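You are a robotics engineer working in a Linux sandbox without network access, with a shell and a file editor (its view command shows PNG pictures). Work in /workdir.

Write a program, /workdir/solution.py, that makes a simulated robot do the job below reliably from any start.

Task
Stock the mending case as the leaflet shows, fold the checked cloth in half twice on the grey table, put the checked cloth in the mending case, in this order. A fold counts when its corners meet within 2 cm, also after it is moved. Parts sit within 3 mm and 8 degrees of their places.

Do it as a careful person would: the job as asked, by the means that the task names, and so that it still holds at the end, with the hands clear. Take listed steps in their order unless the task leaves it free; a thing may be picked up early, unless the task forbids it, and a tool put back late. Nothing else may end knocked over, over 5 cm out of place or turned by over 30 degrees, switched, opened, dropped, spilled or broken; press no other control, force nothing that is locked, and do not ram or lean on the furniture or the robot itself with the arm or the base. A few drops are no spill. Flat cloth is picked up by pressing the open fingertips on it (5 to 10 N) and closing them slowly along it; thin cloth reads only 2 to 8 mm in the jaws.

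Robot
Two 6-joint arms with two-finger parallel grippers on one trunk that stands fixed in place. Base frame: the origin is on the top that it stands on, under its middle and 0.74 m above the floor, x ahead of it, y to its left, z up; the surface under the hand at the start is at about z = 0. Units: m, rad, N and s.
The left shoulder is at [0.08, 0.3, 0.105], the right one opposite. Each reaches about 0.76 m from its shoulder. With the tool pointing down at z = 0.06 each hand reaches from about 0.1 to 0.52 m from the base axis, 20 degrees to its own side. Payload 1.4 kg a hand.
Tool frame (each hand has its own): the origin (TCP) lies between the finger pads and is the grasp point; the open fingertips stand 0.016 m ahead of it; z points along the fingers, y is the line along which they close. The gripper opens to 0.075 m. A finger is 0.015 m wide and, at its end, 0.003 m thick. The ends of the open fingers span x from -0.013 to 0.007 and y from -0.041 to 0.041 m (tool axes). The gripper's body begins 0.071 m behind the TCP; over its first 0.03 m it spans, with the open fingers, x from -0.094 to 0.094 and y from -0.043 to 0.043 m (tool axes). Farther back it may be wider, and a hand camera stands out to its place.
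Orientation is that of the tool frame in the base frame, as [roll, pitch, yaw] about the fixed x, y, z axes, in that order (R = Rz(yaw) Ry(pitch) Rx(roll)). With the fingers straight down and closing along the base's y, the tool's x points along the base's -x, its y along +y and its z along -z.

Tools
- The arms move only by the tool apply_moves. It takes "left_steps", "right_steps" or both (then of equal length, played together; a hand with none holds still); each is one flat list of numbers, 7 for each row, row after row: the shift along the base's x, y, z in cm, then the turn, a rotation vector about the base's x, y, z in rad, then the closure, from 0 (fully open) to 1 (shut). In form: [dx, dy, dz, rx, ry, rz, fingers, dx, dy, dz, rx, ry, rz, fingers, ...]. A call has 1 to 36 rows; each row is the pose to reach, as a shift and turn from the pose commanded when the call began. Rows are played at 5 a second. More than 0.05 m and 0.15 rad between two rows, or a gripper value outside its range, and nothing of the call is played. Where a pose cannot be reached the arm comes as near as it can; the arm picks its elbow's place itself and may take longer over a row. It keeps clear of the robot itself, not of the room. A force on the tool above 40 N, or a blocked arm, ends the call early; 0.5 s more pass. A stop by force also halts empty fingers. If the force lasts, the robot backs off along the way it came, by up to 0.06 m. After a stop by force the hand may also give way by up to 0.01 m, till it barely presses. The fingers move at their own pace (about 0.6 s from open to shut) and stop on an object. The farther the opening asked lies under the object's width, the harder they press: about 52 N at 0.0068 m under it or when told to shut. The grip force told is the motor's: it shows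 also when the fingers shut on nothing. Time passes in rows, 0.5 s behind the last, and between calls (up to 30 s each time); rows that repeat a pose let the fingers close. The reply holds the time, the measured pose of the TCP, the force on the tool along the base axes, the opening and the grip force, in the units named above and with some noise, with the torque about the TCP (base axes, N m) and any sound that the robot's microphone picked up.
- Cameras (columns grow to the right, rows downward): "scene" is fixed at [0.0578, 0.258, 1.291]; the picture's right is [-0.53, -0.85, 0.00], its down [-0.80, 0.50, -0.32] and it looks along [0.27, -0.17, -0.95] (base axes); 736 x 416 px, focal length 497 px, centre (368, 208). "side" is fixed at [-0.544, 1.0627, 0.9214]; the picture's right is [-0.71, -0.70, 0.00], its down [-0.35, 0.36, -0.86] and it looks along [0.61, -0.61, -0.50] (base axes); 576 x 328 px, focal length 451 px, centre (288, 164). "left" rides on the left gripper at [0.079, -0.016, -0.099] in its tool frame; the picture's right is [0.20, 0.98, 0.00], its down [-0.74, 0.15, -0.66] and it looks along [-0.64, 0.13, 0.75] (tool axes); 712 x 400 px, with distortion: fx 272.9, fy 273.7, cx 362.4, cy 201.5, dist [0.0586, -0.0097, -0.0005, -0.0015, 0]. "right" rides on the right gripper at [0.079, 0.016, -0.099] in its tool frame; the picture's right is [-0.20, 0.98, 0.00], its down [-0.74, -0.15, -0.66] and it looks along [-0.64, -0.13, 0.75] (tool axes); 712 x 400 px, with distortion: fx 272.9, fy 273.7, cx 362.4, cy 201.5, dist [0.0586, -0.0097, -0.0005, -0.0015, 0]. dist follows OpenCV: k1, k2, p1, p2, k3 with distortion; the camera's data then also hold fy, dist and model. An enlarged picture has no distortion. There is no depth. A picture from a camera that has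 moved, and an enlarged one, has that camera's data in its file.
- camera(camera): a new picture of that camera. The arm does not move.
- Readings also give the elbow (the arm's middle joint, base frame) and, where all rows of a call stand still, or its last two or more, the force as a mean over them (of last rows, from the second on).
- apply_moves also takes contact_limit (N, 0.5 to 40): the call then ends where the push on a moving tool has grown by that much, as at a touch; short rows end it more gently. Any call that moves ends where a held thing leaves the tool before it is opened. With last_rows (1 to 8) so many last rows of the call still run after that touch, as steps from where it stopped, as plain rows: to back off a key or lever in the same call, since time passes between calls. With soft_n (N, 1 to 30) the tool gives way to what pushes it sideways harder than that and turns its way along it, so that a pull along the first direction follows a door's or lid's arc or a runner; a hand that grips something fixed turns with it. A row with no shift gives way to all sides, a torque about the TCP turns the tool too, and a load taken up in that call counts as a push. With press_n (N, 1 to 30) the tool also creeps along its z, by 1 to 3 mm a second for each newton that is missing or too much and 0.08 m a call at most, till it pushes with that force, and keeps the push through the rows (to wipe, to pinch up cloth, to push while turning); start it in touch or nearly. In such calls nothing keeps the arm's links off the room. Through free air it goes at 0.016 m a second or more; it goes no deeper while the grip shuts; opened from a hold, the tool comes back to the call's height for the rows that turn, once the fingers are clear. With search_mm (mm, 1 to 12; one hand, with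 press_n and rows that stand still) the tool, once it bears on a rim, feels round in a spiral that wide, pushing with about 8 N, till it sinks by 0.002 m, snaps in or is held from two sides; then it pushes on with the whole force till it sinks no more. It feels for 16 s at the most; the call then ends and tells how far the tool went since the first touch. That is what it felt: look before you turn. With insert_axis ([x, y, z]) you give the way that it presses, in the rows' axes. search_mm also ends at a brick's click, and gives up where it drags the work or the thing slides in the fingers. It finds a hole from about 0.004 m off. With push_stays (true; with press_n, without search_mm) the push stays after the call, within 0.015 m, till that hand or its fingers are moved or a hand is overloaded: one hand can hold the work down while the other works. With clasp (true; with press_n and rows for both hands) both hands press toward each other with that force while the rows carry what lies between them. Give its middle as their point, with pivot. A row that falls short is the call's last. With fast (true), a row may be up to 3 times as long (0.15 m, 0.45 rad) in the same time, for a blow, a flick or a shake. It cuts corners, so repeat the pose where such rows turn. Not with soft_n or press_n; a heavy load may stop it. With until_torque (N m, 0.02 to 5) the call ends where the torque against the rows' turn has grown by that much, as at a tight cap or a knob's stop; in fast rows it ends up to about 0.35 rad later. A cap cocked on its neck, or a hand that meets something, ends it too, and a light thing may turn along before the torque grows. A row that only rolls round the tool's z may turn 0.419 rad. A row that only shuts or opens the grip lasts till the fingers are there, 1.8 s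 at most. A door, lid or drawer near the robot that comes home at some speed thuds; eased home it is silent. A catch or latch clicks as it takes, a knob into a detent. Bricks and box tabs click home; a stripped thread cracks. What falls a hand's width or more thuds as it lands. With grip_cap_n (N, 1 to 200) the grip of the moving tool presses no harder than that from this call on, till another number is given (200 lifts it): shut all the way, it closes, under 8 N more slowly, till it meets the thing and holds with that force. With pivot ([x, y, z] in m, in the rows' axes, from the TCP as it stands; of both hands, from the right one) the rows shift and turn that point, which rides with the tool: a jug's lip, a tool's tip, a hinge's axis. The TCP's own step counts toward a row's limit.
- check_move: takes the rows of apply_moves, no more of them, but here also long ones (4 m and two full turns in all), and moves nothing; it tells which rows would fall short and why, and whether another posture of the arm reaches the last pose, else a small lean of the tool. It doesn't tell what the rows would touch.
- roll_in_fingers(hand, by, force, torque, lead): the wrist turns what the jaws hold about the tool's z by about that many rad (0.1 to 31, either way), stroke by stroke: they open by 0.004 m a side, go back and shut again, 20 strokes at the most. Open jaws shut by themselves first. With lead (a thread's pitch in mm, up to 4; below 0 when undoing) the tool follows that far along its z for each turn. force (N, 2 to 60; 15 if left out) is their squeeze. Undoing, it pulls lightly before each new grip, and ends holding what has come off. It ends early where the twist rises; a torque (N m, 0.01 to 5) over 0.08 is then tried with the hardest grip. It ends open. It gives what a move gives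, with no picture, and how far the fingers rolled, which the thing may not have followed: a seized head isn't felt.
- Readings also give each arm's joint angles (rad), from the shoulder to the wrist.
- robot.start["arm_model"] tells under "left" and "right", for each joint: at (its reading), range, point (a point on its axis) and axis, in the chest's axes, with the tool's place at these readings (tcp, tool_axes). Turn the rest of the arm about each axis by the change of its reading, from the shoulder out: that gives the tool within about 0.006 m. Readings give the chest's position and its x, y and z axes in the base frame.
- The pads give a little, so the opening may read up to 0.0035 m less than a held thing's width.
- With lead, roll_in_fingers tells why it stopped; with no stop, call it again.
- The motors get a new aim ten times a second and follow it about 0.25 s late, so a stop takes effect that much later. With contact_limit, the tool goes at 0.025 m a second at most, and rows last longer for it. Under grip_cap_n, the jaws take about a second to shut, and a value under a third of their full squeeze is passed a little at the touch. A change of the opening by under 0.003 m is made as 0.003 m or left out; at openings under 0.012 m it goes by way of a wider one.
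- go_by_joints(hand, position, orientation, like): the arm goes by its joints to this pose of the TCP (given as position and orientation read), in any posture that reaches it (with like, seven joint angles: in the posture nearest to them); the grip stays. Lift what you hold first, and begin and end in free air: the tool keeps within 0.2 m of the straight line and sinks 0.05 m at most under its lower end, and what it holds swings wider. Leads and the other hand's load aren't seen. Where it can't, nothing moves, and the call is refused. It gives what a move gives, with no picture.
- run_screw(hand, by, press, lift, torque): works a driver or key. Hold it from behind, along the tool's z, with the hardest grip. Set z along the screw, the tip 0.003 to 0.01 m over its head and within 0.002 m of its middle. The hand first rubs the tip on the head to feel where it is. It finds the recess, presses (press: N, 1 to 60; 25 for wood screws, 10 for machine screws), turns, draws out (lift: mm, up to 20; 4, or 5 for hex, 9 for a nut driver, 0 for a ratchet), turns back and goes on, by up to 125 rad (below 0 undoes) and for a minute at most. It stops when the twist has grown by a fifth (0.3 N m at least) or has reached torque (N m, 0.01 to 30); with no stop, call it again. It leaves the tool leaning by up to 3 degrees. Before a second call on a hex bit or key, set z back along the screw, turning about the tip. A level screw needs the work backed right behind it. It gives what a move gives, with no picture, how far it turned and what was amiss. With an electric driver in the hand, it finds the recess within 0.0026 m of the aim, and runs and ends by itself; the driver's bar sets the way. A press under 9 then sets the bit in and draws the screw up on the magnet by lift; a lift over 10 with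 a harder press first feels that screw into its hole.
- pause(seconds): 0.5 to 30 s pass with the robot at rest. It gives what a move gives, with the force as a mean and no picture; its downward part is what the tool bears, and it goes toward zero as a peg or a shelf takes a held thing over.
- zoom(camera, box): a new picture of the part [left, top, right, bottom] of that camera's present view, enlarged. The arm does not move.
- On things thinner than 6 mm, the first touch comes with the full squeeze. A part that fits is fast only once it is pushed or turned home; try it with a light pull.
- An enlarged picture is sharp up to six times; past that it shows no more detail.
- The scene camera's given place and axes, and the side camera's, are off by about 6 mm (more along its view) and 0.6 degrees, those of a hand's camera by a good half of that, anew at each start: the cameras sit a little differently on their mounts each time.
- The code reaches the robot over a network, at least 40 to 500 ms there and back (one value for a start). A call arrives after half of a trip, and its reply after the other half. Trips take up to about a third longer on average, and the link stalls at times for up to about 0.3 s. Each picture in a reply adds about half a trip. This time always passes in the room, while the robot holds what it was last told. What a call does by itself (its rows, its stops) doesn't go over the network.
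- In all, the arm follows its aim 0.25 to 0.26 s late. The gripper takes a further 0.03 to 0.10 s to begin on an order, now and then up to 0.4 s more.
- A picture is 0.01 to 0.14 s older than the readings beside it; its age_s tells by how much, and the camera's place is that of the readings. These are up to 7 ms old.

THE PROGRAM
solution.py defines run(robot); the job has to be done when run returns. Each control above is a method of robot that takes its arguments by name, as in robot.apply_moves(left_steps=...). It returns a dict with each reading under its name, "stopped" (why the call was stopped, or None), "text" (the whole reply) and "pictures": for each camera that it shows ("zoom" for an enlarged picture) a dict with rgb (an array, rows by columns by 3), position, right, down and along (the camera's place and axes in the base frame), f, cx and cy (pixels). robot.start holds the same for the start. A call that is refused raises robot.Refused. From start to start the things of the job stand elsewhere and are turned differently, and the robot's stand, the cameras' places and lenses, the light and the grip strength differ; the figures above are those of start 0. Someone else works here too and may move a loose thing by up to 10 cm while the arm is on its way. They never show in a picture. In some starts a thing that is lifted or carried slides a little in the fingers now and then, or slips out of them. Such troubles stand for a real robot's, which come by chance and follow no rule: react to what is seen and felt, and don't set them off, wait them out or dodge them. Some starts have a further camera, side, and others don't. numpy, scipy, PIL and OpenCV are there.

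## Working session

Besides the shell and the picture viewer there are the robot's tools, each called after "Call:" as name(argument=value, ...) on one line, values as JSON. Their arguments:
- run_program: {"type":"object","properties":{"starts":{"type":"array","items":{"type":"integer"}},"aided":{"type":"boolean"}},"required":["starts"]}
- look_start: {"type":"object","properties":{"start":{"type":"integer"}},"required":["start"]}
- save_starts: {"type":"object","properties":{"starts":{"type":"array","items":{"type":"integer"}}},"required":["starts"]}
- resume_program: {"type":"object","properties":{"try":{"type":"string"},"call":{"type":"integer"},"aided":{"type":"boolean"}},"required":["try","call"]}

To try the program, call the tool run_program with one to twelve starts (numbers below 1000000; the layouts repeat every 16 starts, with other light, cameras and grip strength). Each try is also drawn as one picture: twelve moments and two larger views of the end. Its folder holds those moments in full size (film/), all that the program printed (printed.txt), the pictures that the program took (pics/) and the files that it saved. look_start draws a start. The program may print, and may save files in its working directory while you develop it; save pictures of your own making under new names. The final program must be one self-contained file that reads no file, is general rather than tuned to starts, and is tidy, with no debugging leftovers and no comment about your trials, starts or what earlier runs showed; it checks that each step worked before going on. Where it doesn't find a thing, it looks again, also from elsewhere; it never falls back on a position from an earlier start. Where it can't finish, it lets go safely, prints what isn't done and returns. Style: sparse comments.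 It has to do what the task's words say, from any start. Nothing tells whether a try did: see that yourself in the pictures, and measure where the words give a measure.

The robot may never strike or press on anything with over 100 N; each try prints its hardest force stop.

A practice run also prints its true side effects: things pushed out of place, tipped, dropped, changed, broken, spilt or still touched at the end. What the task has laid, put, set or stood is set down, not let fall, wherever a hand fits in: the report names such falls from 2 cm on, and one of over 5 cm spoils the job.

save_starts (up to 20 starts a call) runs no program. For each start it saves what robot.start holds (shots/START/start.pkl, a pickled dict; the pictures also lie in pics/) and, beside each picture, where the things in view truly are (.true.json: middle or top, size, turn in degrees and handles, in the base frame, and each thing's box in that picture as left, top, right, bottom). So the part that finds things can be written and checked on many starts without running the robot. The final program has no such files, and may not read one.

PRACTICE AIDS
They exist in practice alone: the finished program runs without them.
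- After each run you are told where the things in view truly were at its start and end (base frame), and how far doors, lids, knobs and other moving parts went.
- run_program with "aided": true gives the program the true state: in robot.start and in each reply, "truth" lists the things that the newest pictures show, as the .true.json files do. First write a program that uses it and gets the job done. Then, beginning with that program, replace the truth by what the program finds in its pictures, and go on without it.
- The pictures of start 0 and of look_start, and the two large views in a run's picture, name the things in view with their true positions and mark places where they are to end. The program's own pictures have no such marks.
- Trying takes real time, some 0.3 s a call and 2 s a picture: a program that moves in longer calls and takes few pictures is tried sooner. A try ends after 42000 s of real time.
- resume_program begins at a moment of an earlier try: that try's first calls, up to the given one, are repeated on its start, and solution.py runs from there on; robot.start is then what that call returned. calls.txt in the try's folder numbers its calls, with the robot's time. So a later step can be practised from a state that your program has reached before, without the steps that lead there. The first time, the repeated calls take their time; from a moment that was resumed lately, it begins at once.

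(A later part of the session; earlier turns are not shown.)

```bash
cd /workdir && sed -n 1,30p vw.py; ./lg 185_start514 | sed -n '/now down/,/STATE fold2/p' | tail -22 | cut -c1-150; grep -A60 "now down" runs/185_start514/log.txt | tail -62 | grep view
```

```text
"""vw.py "who:camera:k ..." RUN ... -> v/a.png ; k-th view (after ready2) with that caller and camera"""
import sys,re
from devlib import *
rows=[]; spec=[s.split(':') for s in sys.argv[1].split()]; W=1800//len(spec); W=min(W,712); H=W*9//16
for run in sys.argv[2:]:
    name=run.replace('/','_start'); V=runviews(name); log=open(f'runs/{name}/log.txt').read()
    n0=int((re.findall(r'(\d+) \d+s +STATE ready2',log) or [0])[-1]); ims=[]
    for who,cam,k,*box in spec:
        L=[v for v in V if v['n']>=n0 and who in v['who'] and v['camera'][0]==cam]
        if len(L)<=int(k) or not L: ims.append(np.zeros((H,W,3),np.uint8)); continue
        v=L[int(k)]; im=cv2.imread(v['file'])
        if box: x,y,s=map(float,box[0].split(',')); h,w=im.shape[:2]; im=im[int(y*h):int((y+s)*h),int(x*w):int((x+s)*w)]
        im=cv2.resize(im,(W,H),interpolation=cv2.INTER_AREA); cv2.putText(im,f"{run} {v['n']} {v['camera']}",(5,16),0,.5,(0,255,255),1); ims.append(im)
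    rows.append(np.hstack(ims))
cv2.imwrite('v/a.png',np.vstack(rows))
547 753s now lift 431,-52,72 143,-84,1 137,-83,2 434,-60,87 | 414,78,74 429,-28,72
549 755s now high 450,-50,165 242,-85,1 235,-85,2 448,-57,181 | 441,82,164 448,-28,164
551 759s now low 365,-57,74 244,-86,1 237,-85,2 367,-60,92 | 355,76,76 362,-34,74
553 759s corner r see_corners 1:4,7,1 2:-3,7,2
553 759s held r0:21,-3,7 r3:17,-9,-9 gaps 2.9 2.6
558 768s corner r see_corners 1:12,2,1 2:3,1,2
558 768s NOTE roll -63.1 8.1
559 768s now pull 294,-76,25 243,-85,1 234,-86,2 293,-82,41 | 279,58,25 290,-52,23
563 775s corner r see_corners 1:11,-0,1 2:1,-0,2
563 775s NOTE roll -42.5 -0.5211
564 775s now pull 275,-74,24 243,-86,1 233,-86,2 271,-79,40 | 262,57,29 271,-50,22
568 782s corner r see_corners 0:23,13,24 1:11,-0,1 2:-0,-1,2
568 782s NOTE roll -22.3 -0.2482
569 782s now pull 255,-74,24 243,-86,1 232,-87,2 251,-80,41 | 242,59,26 252,-50,23
572 788s now down 254,-73,15 244,-87,1 234,-89,2 247,-80,29 | 242,58,17 252,-49,13
577 790s now wide 252,-77,14 243,-86,1 233,-88,2 242,-83,25 | 241,59,17 250,-51,12
579 793s now open 251,-77,11 243,-86,1 233,-88,2 238,-83,19 | 215,61,50 227,-53,52
587 803s now open 266,-80,13 260,-86,1 250,-90,2 255,-86,18 | 235,64,51 252,-43,49
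595 806s corner r see_corners 0:17,8,13 1:11,2,1 2:1,-2,2 3:6,2,18
605 825s now open 270,-76,14 266,-80,1 256,-84,2 261,-81,15 | 271,-61,44 326,-630,150
610 832s cloth sheet [320. 16.] 0.29 [180. 178.] 0.92 | @250,-79 3:-9,-5,1 2:-14,-8,-12 1:-4,-4,-13 | max 20 0.017 0.29
610 832s STATE fold2
573 788s     view 191 scene dev_step
574 788s     view 192 left dev_step
575 788s     view 193 right dev_step
580 793s     view 194 scene dev_step
581 793s     view 195 left dev_step
582 793s     view 196 right dev_step
588 803s     view 197 scene dev_step
589 803s     view 198 left dev_step
590 803s     view 199 right dev_step
592 806s     view 200 left leave
593 806s     view 201 right leave
594 806s     view 202 scene see_corners
595 806s     view 203 right see_corners
607 827s     view 204 left leave
610 832s     view 205 scene survey
614 840s     view 206 scene follow_case
627 864s     view 207 scene survey
```

```bash
cd /workdir && python3 vw.py "dev_step:r:0 dev_step:r:1 dev_step:r:2" 185/514 185/516 185/513 185/518
```

```text
(no output)
```

View /workdir/v/a.png

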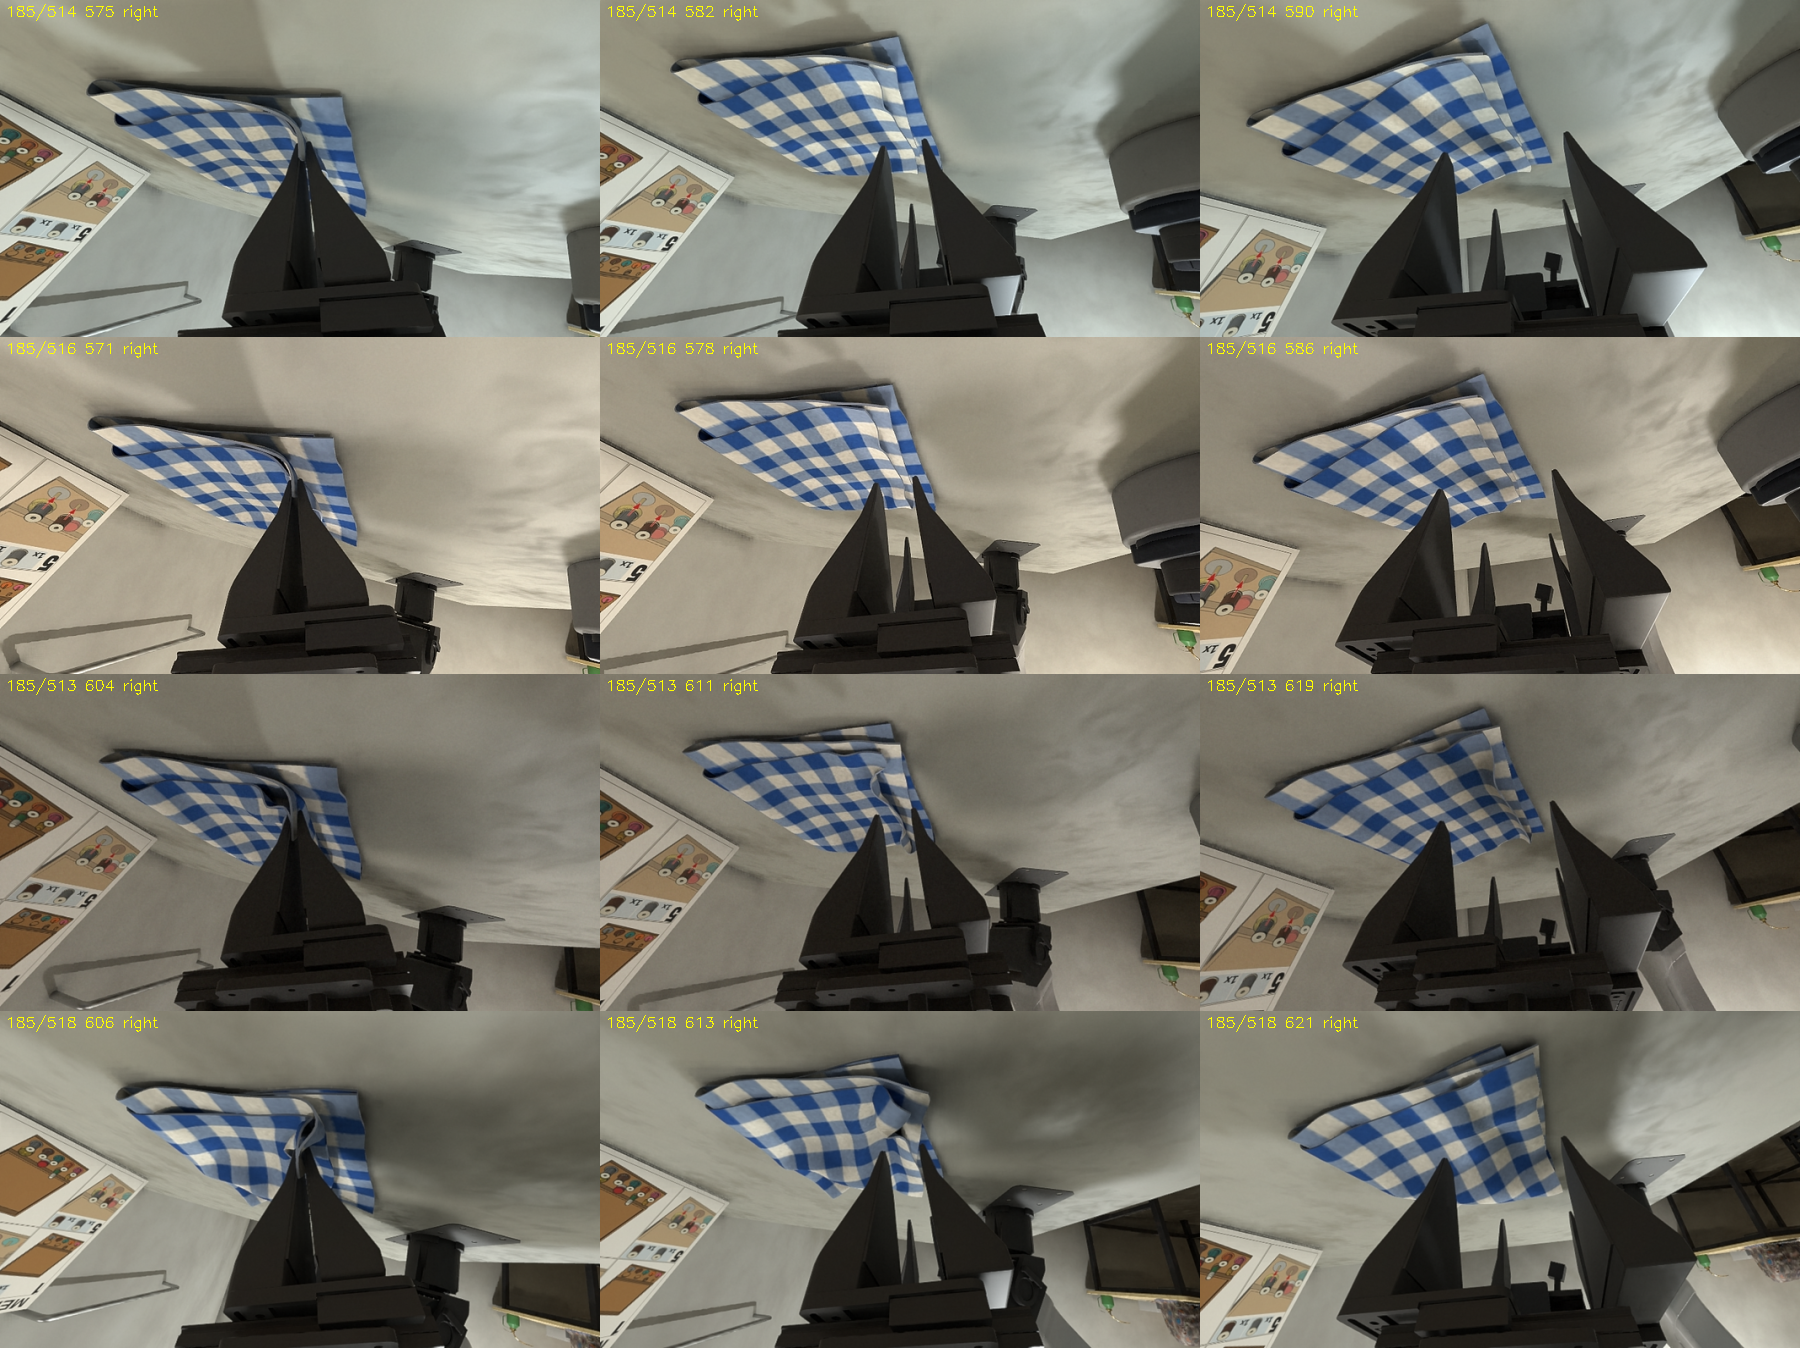

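```bash
cd /workdir; grep -l -i "phase" t*.py x/*.py old/*.py 2>/dev/null | head -20
```

```text
t75.py
```

```bash
cd /workdir && cat t75.py; cat devlib.py | head -60; grep -n "^class View" -A48 src/2_vision.py | grep "def \|\"\"\""; du -sh runs; df -h . | tail -1
```

```text
import pickle,numpy as np,re,cv2
np.set_printoptions(precision=2,suppress=True,linewidth=200)
A=pickle.load(open('v/land.pkl','rb'))
xs=np.arange(-30,200,.5); ys=np.arange(-30,190,.5); XX,YY=np.meshgrid(xs,ys)
def shade(im):
    im=cv2.GaussianBlur(im.astype(np.float32),(0,0),1.5)+8; return np.log(im[...,0]/im[...,2]), im.max(-1)
def phase(im,x0,x1,y0,y1,axis=0):
    s,b=shade(im); m=(XX>x0)&(XX<x1)&(YY>y0)&(YY<y1); ok=(b[m]>.62*np.percentile(b,90))
    if ok.mean()<.4: return np.nan,np.nan,0
    x,y,s=XX[m][ok][::7],YY[m][ok][::7],s[m][ok][::7]; xc,yc=(x0+x1)/2,(y0+y1)/2; best=None
    if axis: x,y,xc,yc=y,x,yc,xc
    for t in np.arange(-.4,.41,.02):
        u=xc+(x-xc)*np.cos(t)+(y-yc)*np.sin(t); D=np.c_[np.cos(np.pi*u/16.65),np.sin(np.pi*u/16.65),u*0+1]; c=np.linalg.lstsq(D,s,rcond=None)[0]; q=1-(s-D@c).var()/s.var()
        if best is None or q>best[2]: best=(np.arctan2(c[0],-c[1])*16.65/np.pi if not axis else np.arctan2(-c[0],c[1])*16.65/np.pi,t,q)
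    return best
if __name__=='__main__':
  R=[]
  for r in A:
    p,t,q=phase(r['s'],95,145,40,74); py,ty,qy=phase(r['s'],95,145,35,85,1); h,th,qh=phase(r['r'],55,105,40,74); E=r['E']*1000
    R.append([p,t*100,py,ty*100,h,th*100,r['tip'][0]*1000,r['tip'][1]*1000,*E[0,:2],*E[3,:2]]); print(r['d'].replace('_start','/')[1:],*['%.0f'%x for x in R[-1]],'q%.1f'%q)
  np.save('v/R.npy',R)
import glob,pickle,json,sys,time
from mont import mont
def dev(*a,level=1,**k):
    if level<=VERB: print(*[np.round(x,4) if isinstance(x,(np.ndarray,float,np.floating)) else x for x in a])
VERB=1
for f in sorted(glob.glob('/workdir/src/[0-9]*.py')): exec(compile(open(f).read(),f,'exec'))
np.set_printoptions(precision=4,suppress=True,linewidth=200)
def picframe(p): return pose(p['position'],Rotation.from_matrix(np.array([p['right'],p['down'],p['along']]).T).as_matrix())
def shot(i,name='scene'):
    p=pickle.load(open(f'/workdir/shots/{i}/start.pkl','rb'))['pictures'][name]; rgb=p['rgb']
    if 'dist' in p:
        K=np.array([[p['f'],0,p['cx']-.5],[0,p['fy'],p['cy']-.5],[0,0,1]]); K2=K.copy(); K2[1,1]=p['f']; rgb=cv2.undistort(rgb,K,p['dist'],None,K2)
    return View(rgb,p['f'],(p['cx'],p['cy']),picframe(p),tint(grey_of(rgb))-TABLE_TINT)
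def truth(i):
    T={}
    for j in range(i%16,36,16):
      for f in glob.glob(f'/workdir/shots/{j}/pics/*.true.json'):
        for t in json.load(open(f))['things']: T[(t['name'],tuple(t.get('centre',t.get('top'))))]=t
    return list(T.values())
def bgr(v): return np.ascontiguousarray(v.rgb[...,::-1].astype(np.uint8))
def dots(im,uv,col=(0,255,0),r=0):
    for u,v in uv.reshape(-1,2):
        if 0<=u<im.shape[1]-1 and 0<=v<im.shape[0]-1: cv2.circle(im,(int(round(u)),int(round(v))),r,col,-1)
    return im
def truecase(i):
    tr=[t for t in truth(i) if t['name']=='mending case' and 'top' in t][0]['top']; return pose([tr[0]-.18,tr[1],0])
def trueparts(i):
    T=[t for t in json.load(open(f'/workdir/v/parts.json'))[str(i%16)].items()]
    return {k:np.array(v+[0.]) for k,v in T}
def fingers_in_camera(gap,mount=CAMERA):
    return [apply(inverse(mount),[[x,s*(gap/2+t),z] for x,z in FINGER for t in (0,finger_thickness(z))]) for s in (1,-1)]
def picview(f,cast=None,gap=.075):
    p=json.load(open(f[:-4]+'.json')); rgb=cv2.imread(f)[...,::-1]
    if 'dist' in p:
        K=np.array([[p['f'],0,p['cx']-.5],[0,p['fy'],p['cy']-.5],[0,0,1]]); K2=K.copy(); K2[1,1]=p['f']; rgb=cv2.undistort(rgb,K,np.array(p['dist']),None,K2)
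    return View(rgb,p['f'],(p['cx'],p['cy']),picframe(p),tint(grey_of(rgb))-TABLE_TINT if cast is None else cast,fingers_in_camera(gap) if gap is not None else ())

def runviews(run):
    """views of a run: list of dicts with .view loaded lazily"""
    d=glob.glob(f'/workdir/runs/{run}')[0]; out=[]
    with open(d+'/views.pkl','rb') as f:
        while True:
            try: out.append(pickle.load(f))
            except EOFError: break
    fs=sorted(glob.glob(d+'/pics/*_zoom.png'),key=lambda f:int(f.split('/')[-1].split('_')[0]))
    if len(fs)!=len(out): print('pictures',len(fs),'views',len(out))
    for m,f in zip(out[::-1],fs[::-1]): m['file']=f
    return out
def load(m): return View(cv2.imread(m['file'])[...,::-1],m['focal'],m['centre'],m['frame'],m['cast'],m['screens'])
def state(f):
    import io
    class U(pickle.Unpickler):
        def persistent_load(self, name): return globals()[name]
    return U(open('/workdir/runs/'+f,'rb')).load()
def keep(*a): pass
def note_call(*a): pass
def shot_rig(i):
    start=pickle.load(open(f'/workdir/shots/{i}/start.pkl','rb'))
    class R:
        class Refused(Exception): pass
53-    """A picture without distortion, and where it was taken from."""
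55-    def __init__(self, rgb, focal, centre, frame, cast, screens=()):
70-    def eye(self):
73-    def project(self, points, frame=None):
78-    def ground(self, pixels, height):
83-    def shows(self, pixels):
86-    def scale(self, points):
87-        """Pixels per metre."""
90-    def reduced(self, factor):
97-    def tints(self):
31G	runs
/dev/vda        252G   34G   48G  42% /
```

```bash
cd /workdir && cat > t133.py <<'EOF'
"""dataset of landings -> v/land2.pkl"""
from devlib import *
import f18,re
out=[]
for d in f18.load("1(7[0-9]|8[0-9])_"):
    N=d['N']; name=d['name'].replace('/','_start')
    if d['fold'] is None: continue
    try: V=runviews(name)
    except Exception: continue
    n0=int(re.findall(r'(\d+) \d+s +now down',d['text'])[-1])
    nxt=lambda c:[v for v in V if n0<v['n']<n0+5 and v['camera'][0]==c and 'dev_step' in v['who']]
    prv=lambda c:[v for v in V if v['n']<n0 and v['camera'][0]==c and 'see_corners' in v['who']]
    if not nxt('r'): continue
    out.append(dict(name=d['name'],N=N,fold=d['fold'],end=d['end'],gap=d['gap'],r=nxt('r')[0],l=nxt('l')[0],s=nxt('s')[0],pull=prv('r')[-4:],pulls=prv('s')[-1],stowed=f18.last(d['all']) if 'STATE slid' in d['all'] or 'END []' in d['all'] else None))
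pickle.dump(out,open('v/land2.pkl','wb')); print(len(out),[o['name'] for o in out][::10])
EOF
python3 t133.py; sed -n 53,110p src/2_vision.py; grep -n "def dev_step" -A8 src/dev_hooks.py;  grep -n "def dev_now" -A8 src/dev_hooks.py
```

```text
129 ['171/0', '171/9', '175/408', '176/408', '177/407', '177/509', '178/77', '179/93', '180/412', '181/409', '183/404', '184/401', '185/513']
    """A picture without distortion, and where it was taken from."""

    def __init__(self, rgb, focal, centre, frame, cast, screens=()):
        self.rgb, self.focal, self.centre = rgb.astype(np.float32), focal, np.array(centre)
        self.frame, self.cast, self.screens = frame, cast, screens
        self.size = np.array(rgb.shape[1::-1])
        self.soft = blur(self.rgb, .8)
        self.level = grey_of(self.rgb).mean()
        self.maps, self.hidden_below = {}, -np.inf
        hidden = np.zeros(rgb.shape[:2], np.uint8)
        for corners in screens:
            hull = cv2.convexHull(self.project(corners, np.eye(4)).round().astype(np.int32))
            cv2.fillConvexPoly(hidden, hull, 1)
        self.free = 1 - cv2.dilate(hidden, np.ones((5, 5))).astype(np.float32)
        self.free[:3] = self.free[-3:] = self.free[:, :3] = self.free[:, -3:] = 0

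    @property
    def eye(self):
        return place(self.frame)

    def project(self, points, frame=None):
        frame = self.frame if frame is None else frame
        local = (points - place(frame)) @ frame[:3, :3]
        return self.centre - .5 + self.focal * local[..., :2] / np.maximum(local[..., 2:], .005)

    def ground(self, pixels, height):
        slopes = (pixels + .5 - self.centre) / self.focal
        rays = slopes @ self.frame[:3, :2].T + self.frame[:3, 2]
        return self.eye + rays * (height - self.eye[2]) / np.minimum(rays[..., 2:], -1e-3)

    def shows(self, pixels):
        return lookup(self.free, pixels) > .5

    def scale(self, points):
        """Pixels per metre."""
        return self.focal / np.maximum((points - self.eye) @ self.frame[:3, 2], .03)

    def reduced(self, factor):
        if factor > .8:
            return self
        rgb = cv2.resize(self.rgb, None, fx=factor, fy=factor, interpolation=cv2.INTER_AREA)
        return View(rgb, self.focal * factor, self.centre * factor, self.frame, self.cast, self.screens)

    @cached_property
    def tints(self):
        return np.moveaxis(tint(self.soft) - self.cast, 2, 0).astype(np.float32)

    @cached_property
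    def blueness(self):
        red, blue = self.tints
        return np.clip((blue - red - .06) / .1, 0, 1) * (blue > .03) * (self.soft.mean(2) > .15 * self.level)

    def colour(self, name):
        if name not in self.maps:
            red, blue, red_room, blue_room, dark, bright = COLOURS[name]
            light = np.log(self.soft.mean(2) / self.level + .01)
            off = (((self.tints[0] - red) / red_room) ** 2 + ((self.tints[1] - blue) / blue_room) ** 2
                   + ((light - np.clip(light, np.log(dark), np.log(bright))) / .25) ** 2)
102:def dev_step(fold):
103-    fold.rig.look(fold.corners[fold.rig.right] + grid([-.06, .19], [-.05, .2], [0])); [arm.look() for arm in fold.arms]
104-def dev_top(rig, outline, corner, score, margins):
105-    C = true_corners(rig); f = lambda v: ','.join('%d' % round(x * 1000) for x in v)
106-    if C is None: return dev('G s%.2f' % score, 'm', f(margins))
107-    R = (C - C[1:3].mean(0)) @ outline[:3, :3]
108-    dev('G', f'0:{f(R[0])} 3:{f(R[3])}', 'M%.0f' % (norm(C[:, None] - C).max() * 1000), 's%.2f' % score, 'e' + f(((corner - C[0]) @ outline[:3, :3])[:2]), 'm' + f(margins))
74:def dev_now(rig, tag):
75-    if T.get('now'): rig.call('camera', camera='scene'); C = true_corners(rig); dev('now', tag, *[f'{x[0]:.0f},{x[1]:.0f},{x[2]:.0f}' for x in C * 1000], '|', *[f'{x[0]:.0f},{x[1]:.0f},{x[2]:.0f}' for a in rig.arms for x in [tip(a.tool) * 1000]])
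76-def dev_room(arm, tools):
77-    if not T.get('room'): return
78-    j = backward(arm.root, np.array(tools)); hand = np.vstack([finger_balls(arm.gap), HAND_BALLS * arm.mirror]); sets = (*LINK_BALLS, hand)
79-    pts = np.concatenate([apply(f, b[:, :3]) for f, b in zip(links(arm.root, j), sets)], 1)
80-    d = arm.room.distance(pts) - np.vstack(sets)[:, 3]; own = self_clearance(arm.side, j, hand).min(); m = np.minimum(j - LOWER, UPPER - j).min()
81-    if d.min() < .012 or own < .012 or m < .02: dev('TIGHT', arm.side[0], [f.name for f in traceback.extract_stack()[-6:-2]], round(d.min() * 1000), pts.reshape(-1, 3)[d.argmin()].round(2), 'own', round(own * 1000), 'range', round(m, 2))
82-def virtual_parts(rig):
```

```bash
cd /workdir && cat > land.py <<'EOF'
from devlib import *
A=pickle.load(open('v/land2.pkl','rb'))
def hand_frame(a,v,stage='down',k=-1):
    tp=a['N'][stage][k][5]/1000; 
    m=CAMERA.copy(); F=np.diag([1,-1,1,1.]); 
    if m[1,3]<0: m=F@m@np.diag([-1,1,1,1.])
    tool=v['frame']@inverse(m); back=unit(flat(tool[:3,1])); back*=np.sign(back[0])
    return tp,back,np.cross(Z,back),tool
def target(a):
    tp,back,inw,_=hand_frame(a,a['r']); dn=a['N']['down'][-1]; m=(dn[1:3].mean(0)-dn[5])@back
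    o=a['N']['open'][-1]; R=o-o[1:3].mean(0)
    return R[0]@back+m,R[3]@back+m,m
def rect(view,origin,back,inw,xs,ys):
    P=origin+xs[None,:,None]*back+ys[:,None,None]*inw; uv=view.project(P).astype(np.float32)
    im=cv2.remap(view.soft,uv[...,0],uv[...,1],cv2.INTER_LINEAR); ok=cv2.remap(view.free,uv[...,0],uv[...,1],cv2.INTER_NEAREST)>.5
    return im,ok
EOF
cat > t134.py <<'EOF'
from land import *
import re
B=[a for a in A if re.match(sys.argv[1],a['name'])]; B.sort(key=lambda a:target(a)[0]); ims=[]
xs=np.arange(-.04,.13,.0006); ys=np.arange(-.045,.08,.0006)
for a in B:
    v=load(a['r']); tp,back,inw,tool=hand_frame(a,a['r']); im,ok=rect(v,tp*[1,1,0]+.009*Z,back,inw,xs,ys); im=np.ascontiguousarray((im*(.5+.5*ok[...,None]))[...,::-1].astype(np.uint8))
    t=target(a); cv2.circle(im,(int(40/.6),int(45/.6)),2,(0,0,255),-1)
    for k in range(0,10,2): x=int((t[0]+16.65*k+40)/.6); cv2.line(im,(x,70),(x,110),(0,255,0),1)
    cv2.putText(im,f"{a['name']} {t[0]:.0f} {t[1]:.0f} z{tp[2]*1000:.0f}",(3,12),0,.45,(0,255,255),1); ims.append(im)
print((v.eye-tp)@np.array([back,inw,Z]).T)
while len(ims)%6: ims.append(ims[0]*0)
cv2.imwrite('v/a.png',np.vstack([np.hstack(ims[i:i+6]) for i in range(0,len(ims),6)]))
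EOF
python3 t134.py "18[45]"
```

```text
[-0.0396 -0.1266  0.0609]
```

View /workdir/v/a.png

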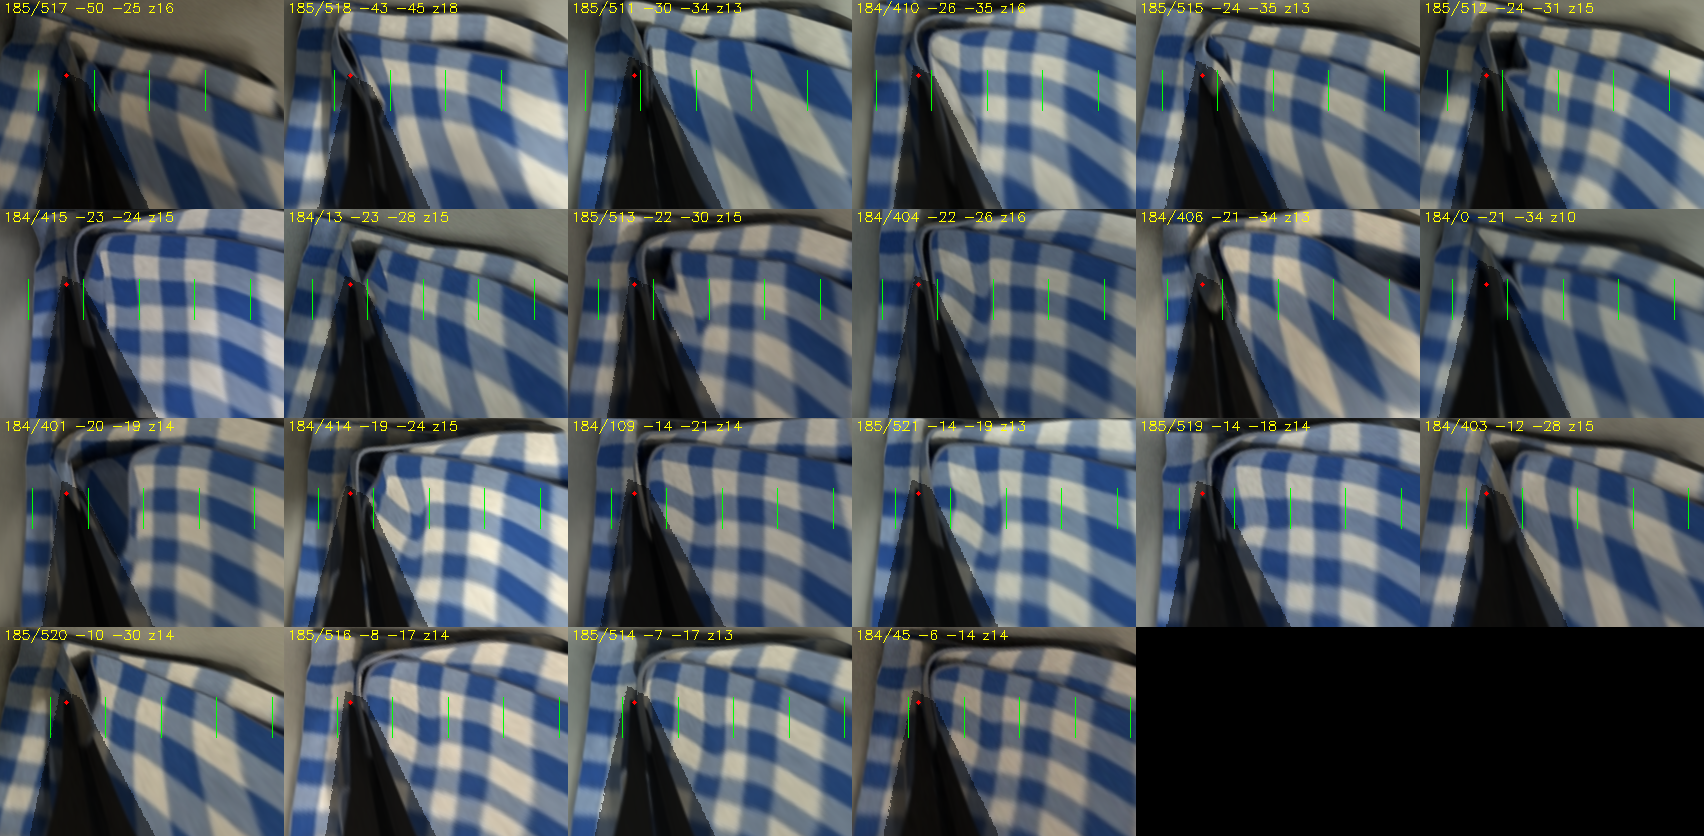

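```bash
cd /workdir && cat >> land.py <<'EOF'
def shade(im): im=im+8; return np.log(im[...,2]/im[...,0])
def wave(s,ok,X,Yy,xc,yc,sx,sy,axis,turns=np.arange(-.8,.41,.04),scales=np.arange(.6,1.3,.04)):
    w=np.exp(-.5*(((X-xc)/sx)**2+((Yy-yc)/sy)**2)); full=w.sum(); w=w*ok; m=w>.03
    if w.sum()<.35*full: return np.nan,np.nan,np.nan,0
    x,y,v,w=X[m]-xc,Yy[m]-yc,s[m],w[m]; v=v-(v*w).sum()/w.sum()
    if axis: x,y=y,-x
    T,S=np.meshgrid(turns,scales); T,S=T.ravel(),S.ravel()
    z=np.exp(-1j*PI/.01665*(np.outer(S*np.cos(T),x)+np.outer(S*np.sin(T),y)))@(v*w); i=abs(z).argmax()
    return -np.angle(z[i])*16.65/PI,T[i],S[i],abs(z[i])/np.sqrt((v*v*w).sum()*w.sum())
EOF
cat > t135.py <<'EOF'
from land import *
xs=np.arange(-.06,.18,.002); ys=np.arange(-.06,.16,.002); X_,Y_=np.meshgrid(xs,ys); out=[]
for a in A:
    tp,back,inw,tool=hand_frame(a,a['r']); o=dict(name=a['name'],t=target(a),tip=tp,M=np.linalg.norm(a['fold'][:,None]-a['fold'],axis=-1).max(),gap=float(a['gap'][-1][1]),n=len(a['gap']))
    for c in 'rls':
        v=load(a[c]); im,ok=rect(v,tp*[1,1,0]+.012*Z,back,inw,xs,ys); o[c]=(shade(im),ok); o[c+'eye']=(v.eye-tp)@np.array([back,inw,Z]).T
    out.append(o)
pickle.dump((X_,Y_,out),open('v/rect.pkl','wb'))
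EOF
python3 t135.py; cat > t136.py <<'EOF'
from land import *
X_,Y_,out=pickle.load(open('v/rect.pkl','rb')); out=[o for o in out if o['M']<40]
T0=np.array([o['t'] for o in out]); print(len(out),T0.mean(0),T0.std(0),(T0[:,:2]-T0[:,2:]).std(0))
wrap=lambda p:(p+16.65)%33.3-16.65
def spread(d):
    d=d[np.isfinite(d)]; z=np.exp(1j*PI*d/16.65).mean(); c=np.angle(z)*16.65/PI; e=wrap(d-c); return f'n{len(d)} c{c:5.1f} sd{e.std():4.1f} mad{1.48*np.median(abs(e)):4.1f}'
for c,ycs in (('s',(0,.02,.05)),('r',(0,.015,.03)),('l',(.0,.03))):
  for xc in (.03,.045,.06,.08,.1):
    for yc in ycs:
        W=np.array([wave(*o[c],X_,Y_,xc,yc,.014,.011,0,*(() if c=='r' else (np.arange(-.4,.41,.05),np.arange(.9,1.2,.05)) if c=='s' else (np.arange(-.4,.8,.05),))) for o in out])
        print(c,xc,yc,spread(W[:,0]+xc*1000-T0[:,0]),'|',spread(W[:,0]+xc*1000-T0[:,1]),'q%.2f'%np.median(W[:,3]))
EOF
python3 t136.py
```

```text
128 [-20.2829 -25.9983 -19.7256] [8.8969 8.4281 3.0513] [8.5908 7.6724]
s 0.03 0 n38 c -7.3 sd 3.3 mad 3.5 | n38 c -1.6 sd 5.2 mad 5.4 q0.00
s 0.03 0.02 n43 c -6.4 sd 4.1 mad 3.7 | n43 c -0.7 sd 6.0 mad 2.7 q0.00
s 0.03 0.05 n85 c -8.8 sd 5.9 mad 5.6 | n85 c -4.1 sd 6.0 mad 5.3 q0.45
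s 0.045 0 n54 c -9.1 sd 4.1 mad 2.4 | n54 c -3.5 sd 6.9 mad 5.6 q0.00
s 0.045 0.02 n79 c -9.0 sd 4.2 mad 3.6 | n79 c -3.3 sd 6.2 mad 4.5 q0.43
s 0.045 0.05 n89 c-10.0 sd 5.8 mad 5.1 | n89 c -4.9 sd 5.9 mad 5.2 q0.45
s 0.06 0 n100 c-10.9 sd 4.0 mad 3.8 | n100 c -5.0 sd 6.5 mad 5.3 q0.44
s 0.06 0.02 n100 c-10.6 sd 4.0 mad 3.8 | n100 c -4.7 sd 6.1 mad 4.7 q0.46
s 0.06 0.05 n95 c-10.9 sd 5.6 mad 4.7 | n95 c -5.7 sd 6.0 mad 5.1 q0.46
s 0.08 0 n107 c-11.8 sd 3.9 mad 3.4 | n107 c -5.9 sd 6.0 mad 4.5 q0.43
s 0.08 0.02 n106 c-11.5 sd 4.4 mad 3.9 | n106 c -5.3 sd 5.9 mad 4.4 q0.46
s 0.08 0.05 n104 c-12.5 sd 6.0 mad 5.0 | n104 c -6.8 sd 6.2 mad 5.2 q0.46
s 0.1 0 n109 c-11.8 sd 4.7 mad 3.5 | n109 c -6.6 sd 5.7 mad 4.1 q0.44
s 0.1 0.02 n109 c-11.7 sd 4.4 mad 3.5 | n109 c -5.8 sd 5.8 mad 4.7 q0.46
s 0.1 0.05 n113 c-13.3 sd 6.0 mad 4.9 | n113 c -8.0 sd 6.1 mad 4.6 q0.45
r 0.03 0 n128 c-15.1 sd 5.2 mad 5.4 | n128 c -8.7 sd 7.3 mad 5.4 q0.44
r 0.03 0.015 n128 c-14.7 sd 5.7 mad 5.2 | n128 c -9.2 sd 7.3 mad 6.7 q0.47
r 0.03 0.03 n128 c-15.6 sd 6.2 mad 5.1 | n128 c-11.5 sd 7.1 mad 6.6 q0.48
r 0.045 0 n128 c 15.2 sd 4.5 mad 3.8 | n128 c-12.4 sd 7.0 mad 5.7 q0.45
r 0.045 0.015 n128 c 15.4 sd 5.2 mad 4.3 | n128 c-12.9 sd 7.2 mad 6.2 q0.47
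r 0.045 0.03 n128 c 15.3 sd 5.9 mad 5.1 | n128 c-14.2 sd 7.1 mad 6.0 q0.48
r 0.06 0 n128 c 13.4 sd 4.1 mad 3.8 | n128 c-15.0 sd 6.8 mad 5.6 q0.44
r 0.06 0.015 n128 c 13.5 sd 5.1 mad 4.7 | n128 c-15.4 sd 7.0 mad 6.1 q0.46
r 0.06 0.03 n128 c 13.1 sd 6.0 mad 5.5 | n128 c-16.3 sd 7.1 mad 5.9 q0.46
r 0.08 0 n128 c 14.6 sd 4.8 mad 4.3 | n128 c-15.0 sd 6.6 mad 5.6 q0.44
r 0.08 0.015 n128 c 15.0 sd 5.3 mad 4.4 | n128 c-14.2 sd 6.5 mad 5.2 q0.45
r 0.08 0.03 n128 c 14.7 sd 6.1 mad 5.4 | n128 c-15.0 sd 7.0 mad 6.1 q0.45
r 0.1 0 n128 c-12.8 sd 5.8 mad 4.9 | n128 c -9.6 sd 6.4 mad 6.2 q0.43
r 0.1 0.015 n128 c-12.7 sd 5.9 mad 4.8 | n128 c -8.9 sd 7.0 mad 6.1 q0.46
r 0.1 0.03 n128 c -9.8 sd 6.8 mad 6.3 | n128 c -6.8 sd 7.7 mad 7.3 q0.47
l 0.03 0.0 n0 c  nan sd nan mad nan | n0 c  nan sd nan mad nan q0.00
l 0.03 0.03 n65 c 10.9 sd 6.8 mad 7.5 | n65 c 15.0 sd 8.0 mad 8.1 q0.37
l 0.045 0.0 n114 c -9.5 sd 9.3 mad10.8 | n114 c -3.1 sd 8.0 mad 9.0 q0.47
l 0.045 0.03 n128 c  8.3 sd 6.6 mad 6.1 | n128 c 13.3 sd 7.3 mad 7.2 q0.51
l 0.06 0.0 n128 c  1.3 sd 8.4 mad 9.2 | n128 c  4.4 sd 7.9 mad 7.7 q0.43
l 0.06 0.03 n128 c  6.2 sd 6.6 mad 5.7 | n128 c 11.1 sd 7.6 mad 8.1 q0.49
l 0.08 0.0 n128 c 10.1 sd 7.4 mad 8.3 | n128 c 13.6 sd 7.6 mad 7.8 q0.52
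l 0.08 0.03 n128 c  8.6 sd 6.6 mad 5.8 | n128 c 13.7 sd 7.1 mad 6.9 q0.49
l 0.1 0.0 n128 c-12.6 sd 7.0 mad 6.3 | n128 c -6.7 sd 6.9 mad 7.3 q0.50
l 0.1 0.03 n128 c-15.9 sd 7.7 mad 7.4 | n128 c-11.8 sd 7.8 mad 7.8 q0.49/workdir/t136.py:6: RuntimeWarning: Mean of empty slice.
  d=d[np.isfinite(d)]; z=np.exp(1j*PI*d/16.65).mean(); c=np.angle(z)*16.65/PI; e=wrap(d-c); return f'n{len(d)} c{c:5.1f} sd{e.std():4.1f} mad{1.48*np.median(abs(e)):4.1f}'
numpy/_core/_methods.py:144: RuntimeWarning: invalid value encountered in scalar divide
  ret = ret.dtype.type(ret / rcount)
numpy/_core/_methods.py:222: RuntimeWarning: Degrees of freedom <= 0 for slice
  ret = _var(a, axis=axis, dtype=dtype, out=out, ddof=ddof,
numpy/_core/_methods.py:180: RuntimeWarning: invalid value encountered in divide
  arrmean = um.true_divide(arrmean, div, out=arrmean,
numpy/_core/_methods.py:214: RuntimeWarning: invalid value encountered in scalar divide
  ret = ret.dtype.type(ret / rcount)
numpy/_core/fromnumeric.py:3860: RuntimeWarning: Mean of empty slice.
  return _methods._mean(a, axis=axis, dtype=dtype,
```

```bash
cd /workdir && cat > t135.py <<'EOF'
from land import *
xs=np.arange(-.06,.18,.002); ys=np.arange(-.07,.1,.002); X_,Y_=np.meshgrid(xs,ys); out=[]
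for a in A:
    if 'pull' not in a['N']: continue
    tp,back,inw,tool=hand_frame(a,a['r']); o=dict(name=a['name'],t=target(a),tip=tp,M=np.linalg.norm(a['fold'][:,None]-a['fold'],axis=-1).max(),gap=float(a['gap'][-1][1]),n=len(a['gap']),pulls=len(a['N']['pull']))
    F=a['N']['open'][-1]; F=(F[:4]-F[1:3].mean(0))@np.array([back,inw,Z]).T; o['F']=F
    for c,m,st,k,h in (('r',a['r'],'down',-1,.012),('p',a['pull'][-1],'pull',-1,.016),('q',a['pull'][-2],'pull',-2,.016)):
        if len(a['N'][st])<-k: continue
        tp,back,inw,tool=hand_frame(a,m,st,k); v=load(m); P=tp*[1,1,0]+h*Z
        im,ok=rect(v,P,back,inw,xs,ys); o[c]=(shade(im),ok); o[c+'tip']=tp; o[c+'eye']=(v.eye-tp)@np.array([back,inw,Z]).T; o[c+'im']=im.astype(np.uint8)
    out.append(o)
pickle.dump((X_,Y_,out),open('v/rect.pkl','wb'))
EOF
python3 t135.py; cat > t136.py <<'EOF'
from land import *
X_,Y_,out=pickle.load(open('v/rect.pkl','rb')); out=[o for o in out if o['M']<40 and 'q' in o]
T0=np.array([o['t'] for o in out]); print(len(out),T0.mean(0),T0.std(0),(T0[:,:2]-T0[:,2:]).std(0)); print(np.sort(T0[:,0]).round()[::3])
wrap=lambda p:(p+16.65)%33.3-16.65
def spread(d):
    d=d[np.isfinite(d)]; z=np.exp(1j*PI*d/16.65).mean(); c=np.angle(z)*16.65/PI; e=wrap(d-c); return f'c{c:5.1f} sd{e.std():4.1f}'
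for c in 'rpq':
  for xc in (.04,.05,.06,.07,.085):
    L=[]
    for yc in (-.015,-.008,0,.008):
        W=np.array([wave(*o[c],X_,Y_,xc,yc,.016,.009,0) for o in out]); L.append(spread(W[:,0]+xc*1000-T0[:,0])+spread(W[:,0]+xc*1000-T0[:,1])[-4:])
    print(c,xc,' | '.join(L))
EOF
python3 t136.py
```

```text
128 [-20.2829 -25.9983 -19.7256] [8.8969 8.4281 3.0513] [8.5908 7.6724]
[-50. -42. -37. -34. -33. -32. -30. -28. -26. -25. -25. -24. -24. -23. -23. -23. -22. -22. -21. -21. -20. -20. -19. -18. -18. -18. -17. -17. -16. -15. -15. -15. -14. -13. -13. -12. -12. -11.  -9.
  -9.  -7.  -6.  -4.]
r 0.04 c 15.9 sd 3.9 7.1 | c 16.1 sd 4.2 7.0 | c 16.2 sd 4.9 7.2 | c 16.4 sd 5.3 7.2
r 0.05 c 14.5 sd 4.3 6.9 | c 14.7 sd 4.1 7.0 | c 14.5 sd 4.3 6.9 | c 14.6 sd 4.8 7.1
r 0.06 c 13.6 sd 4.9 6.4 | c 13.8 sd 4.2 6.8 | c 13.6 sd 4.2 6.8 | c 13.6 sd 4.5 6.7
r 0.07 c 13.6 sd 4.8 6.4 | c 13.9 sd 4.6 6.9 | c 13.7 sd 4.3 6.7 | c 13.8 sd 4.7 6.7
r 0.085 c 14.3 sd 6.4 6.6 | c 15.2 sd 5.9 7.0 | c 15.9 sd 5.0 6.7 | c 16.2 sd 5.2 6.5
p 0.04 c 11.2 sd 4.2 6.7 | c 11.1 sd 4.5 6.8 | c 11.1 sd 4.8 6.7 | c 11.4 sd 5.1 6.8
p 0.05 c 10.0 sd 4.4 6.7 | c  9.9 sd 4.4 6.7 | c  9.7 sd 4.6 6.7 | c  9.8 sd 5.1 6.7
p 0.06 c  9.0 sd 4.7 6.5 | c  9.1 sd 4.3 6.7 | c  8.9 sd 4.6 6.6 | c  9.0 sd 5.2 6.7
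p 0.07 c  8.9 sd 5.3 7.0 | c  9.1 sd 4.4 6.6 | c  9.2 sd 4.7 6.5 | c  9.3 sd 5.6 6.5
p 0.085 c  9.6 sd 6.4 6.4 | c 11.1 sd 5.7 6.6 | c 11.7 sd 5.4 6.8 | c 11.9 sd 5.7 6.9
q 0.04 c 11.4 sd 4.7 7.2 | c 11.1 sd 4.8 7.2 | c 11.1 sd 5.0 7.1 | c 11.3 sd 5.2 6.9
q 0.05 c 10.5 sd 5.0 7.2 | c 10.2 sd 4.7 7.0 | c 10.0 sd 4.7 6.9 | c 10.0 sd 5.1 6.8
q 0.06 c 10.0 sd 5.3 7.1 | c  9.9 sd 4.8 7.1 | c  9.8 sd 4.7 6.9 | c  9.7 sd 5.2 6.7
q 0.07 c 10.7 sd 5.4 7.4 | c 10.7 sd 4.7 7.1 | c 10.5 sd 4.7 6.8 | c 10.6 sd 5.4 6.4
q 0.085 c 11.7 sd 6.3 7.1 | c 13.1 sd 5.5 7.0 | c 14.1 sd 5.2 6.9 | c 14.3 sd 5.3 6.8
```

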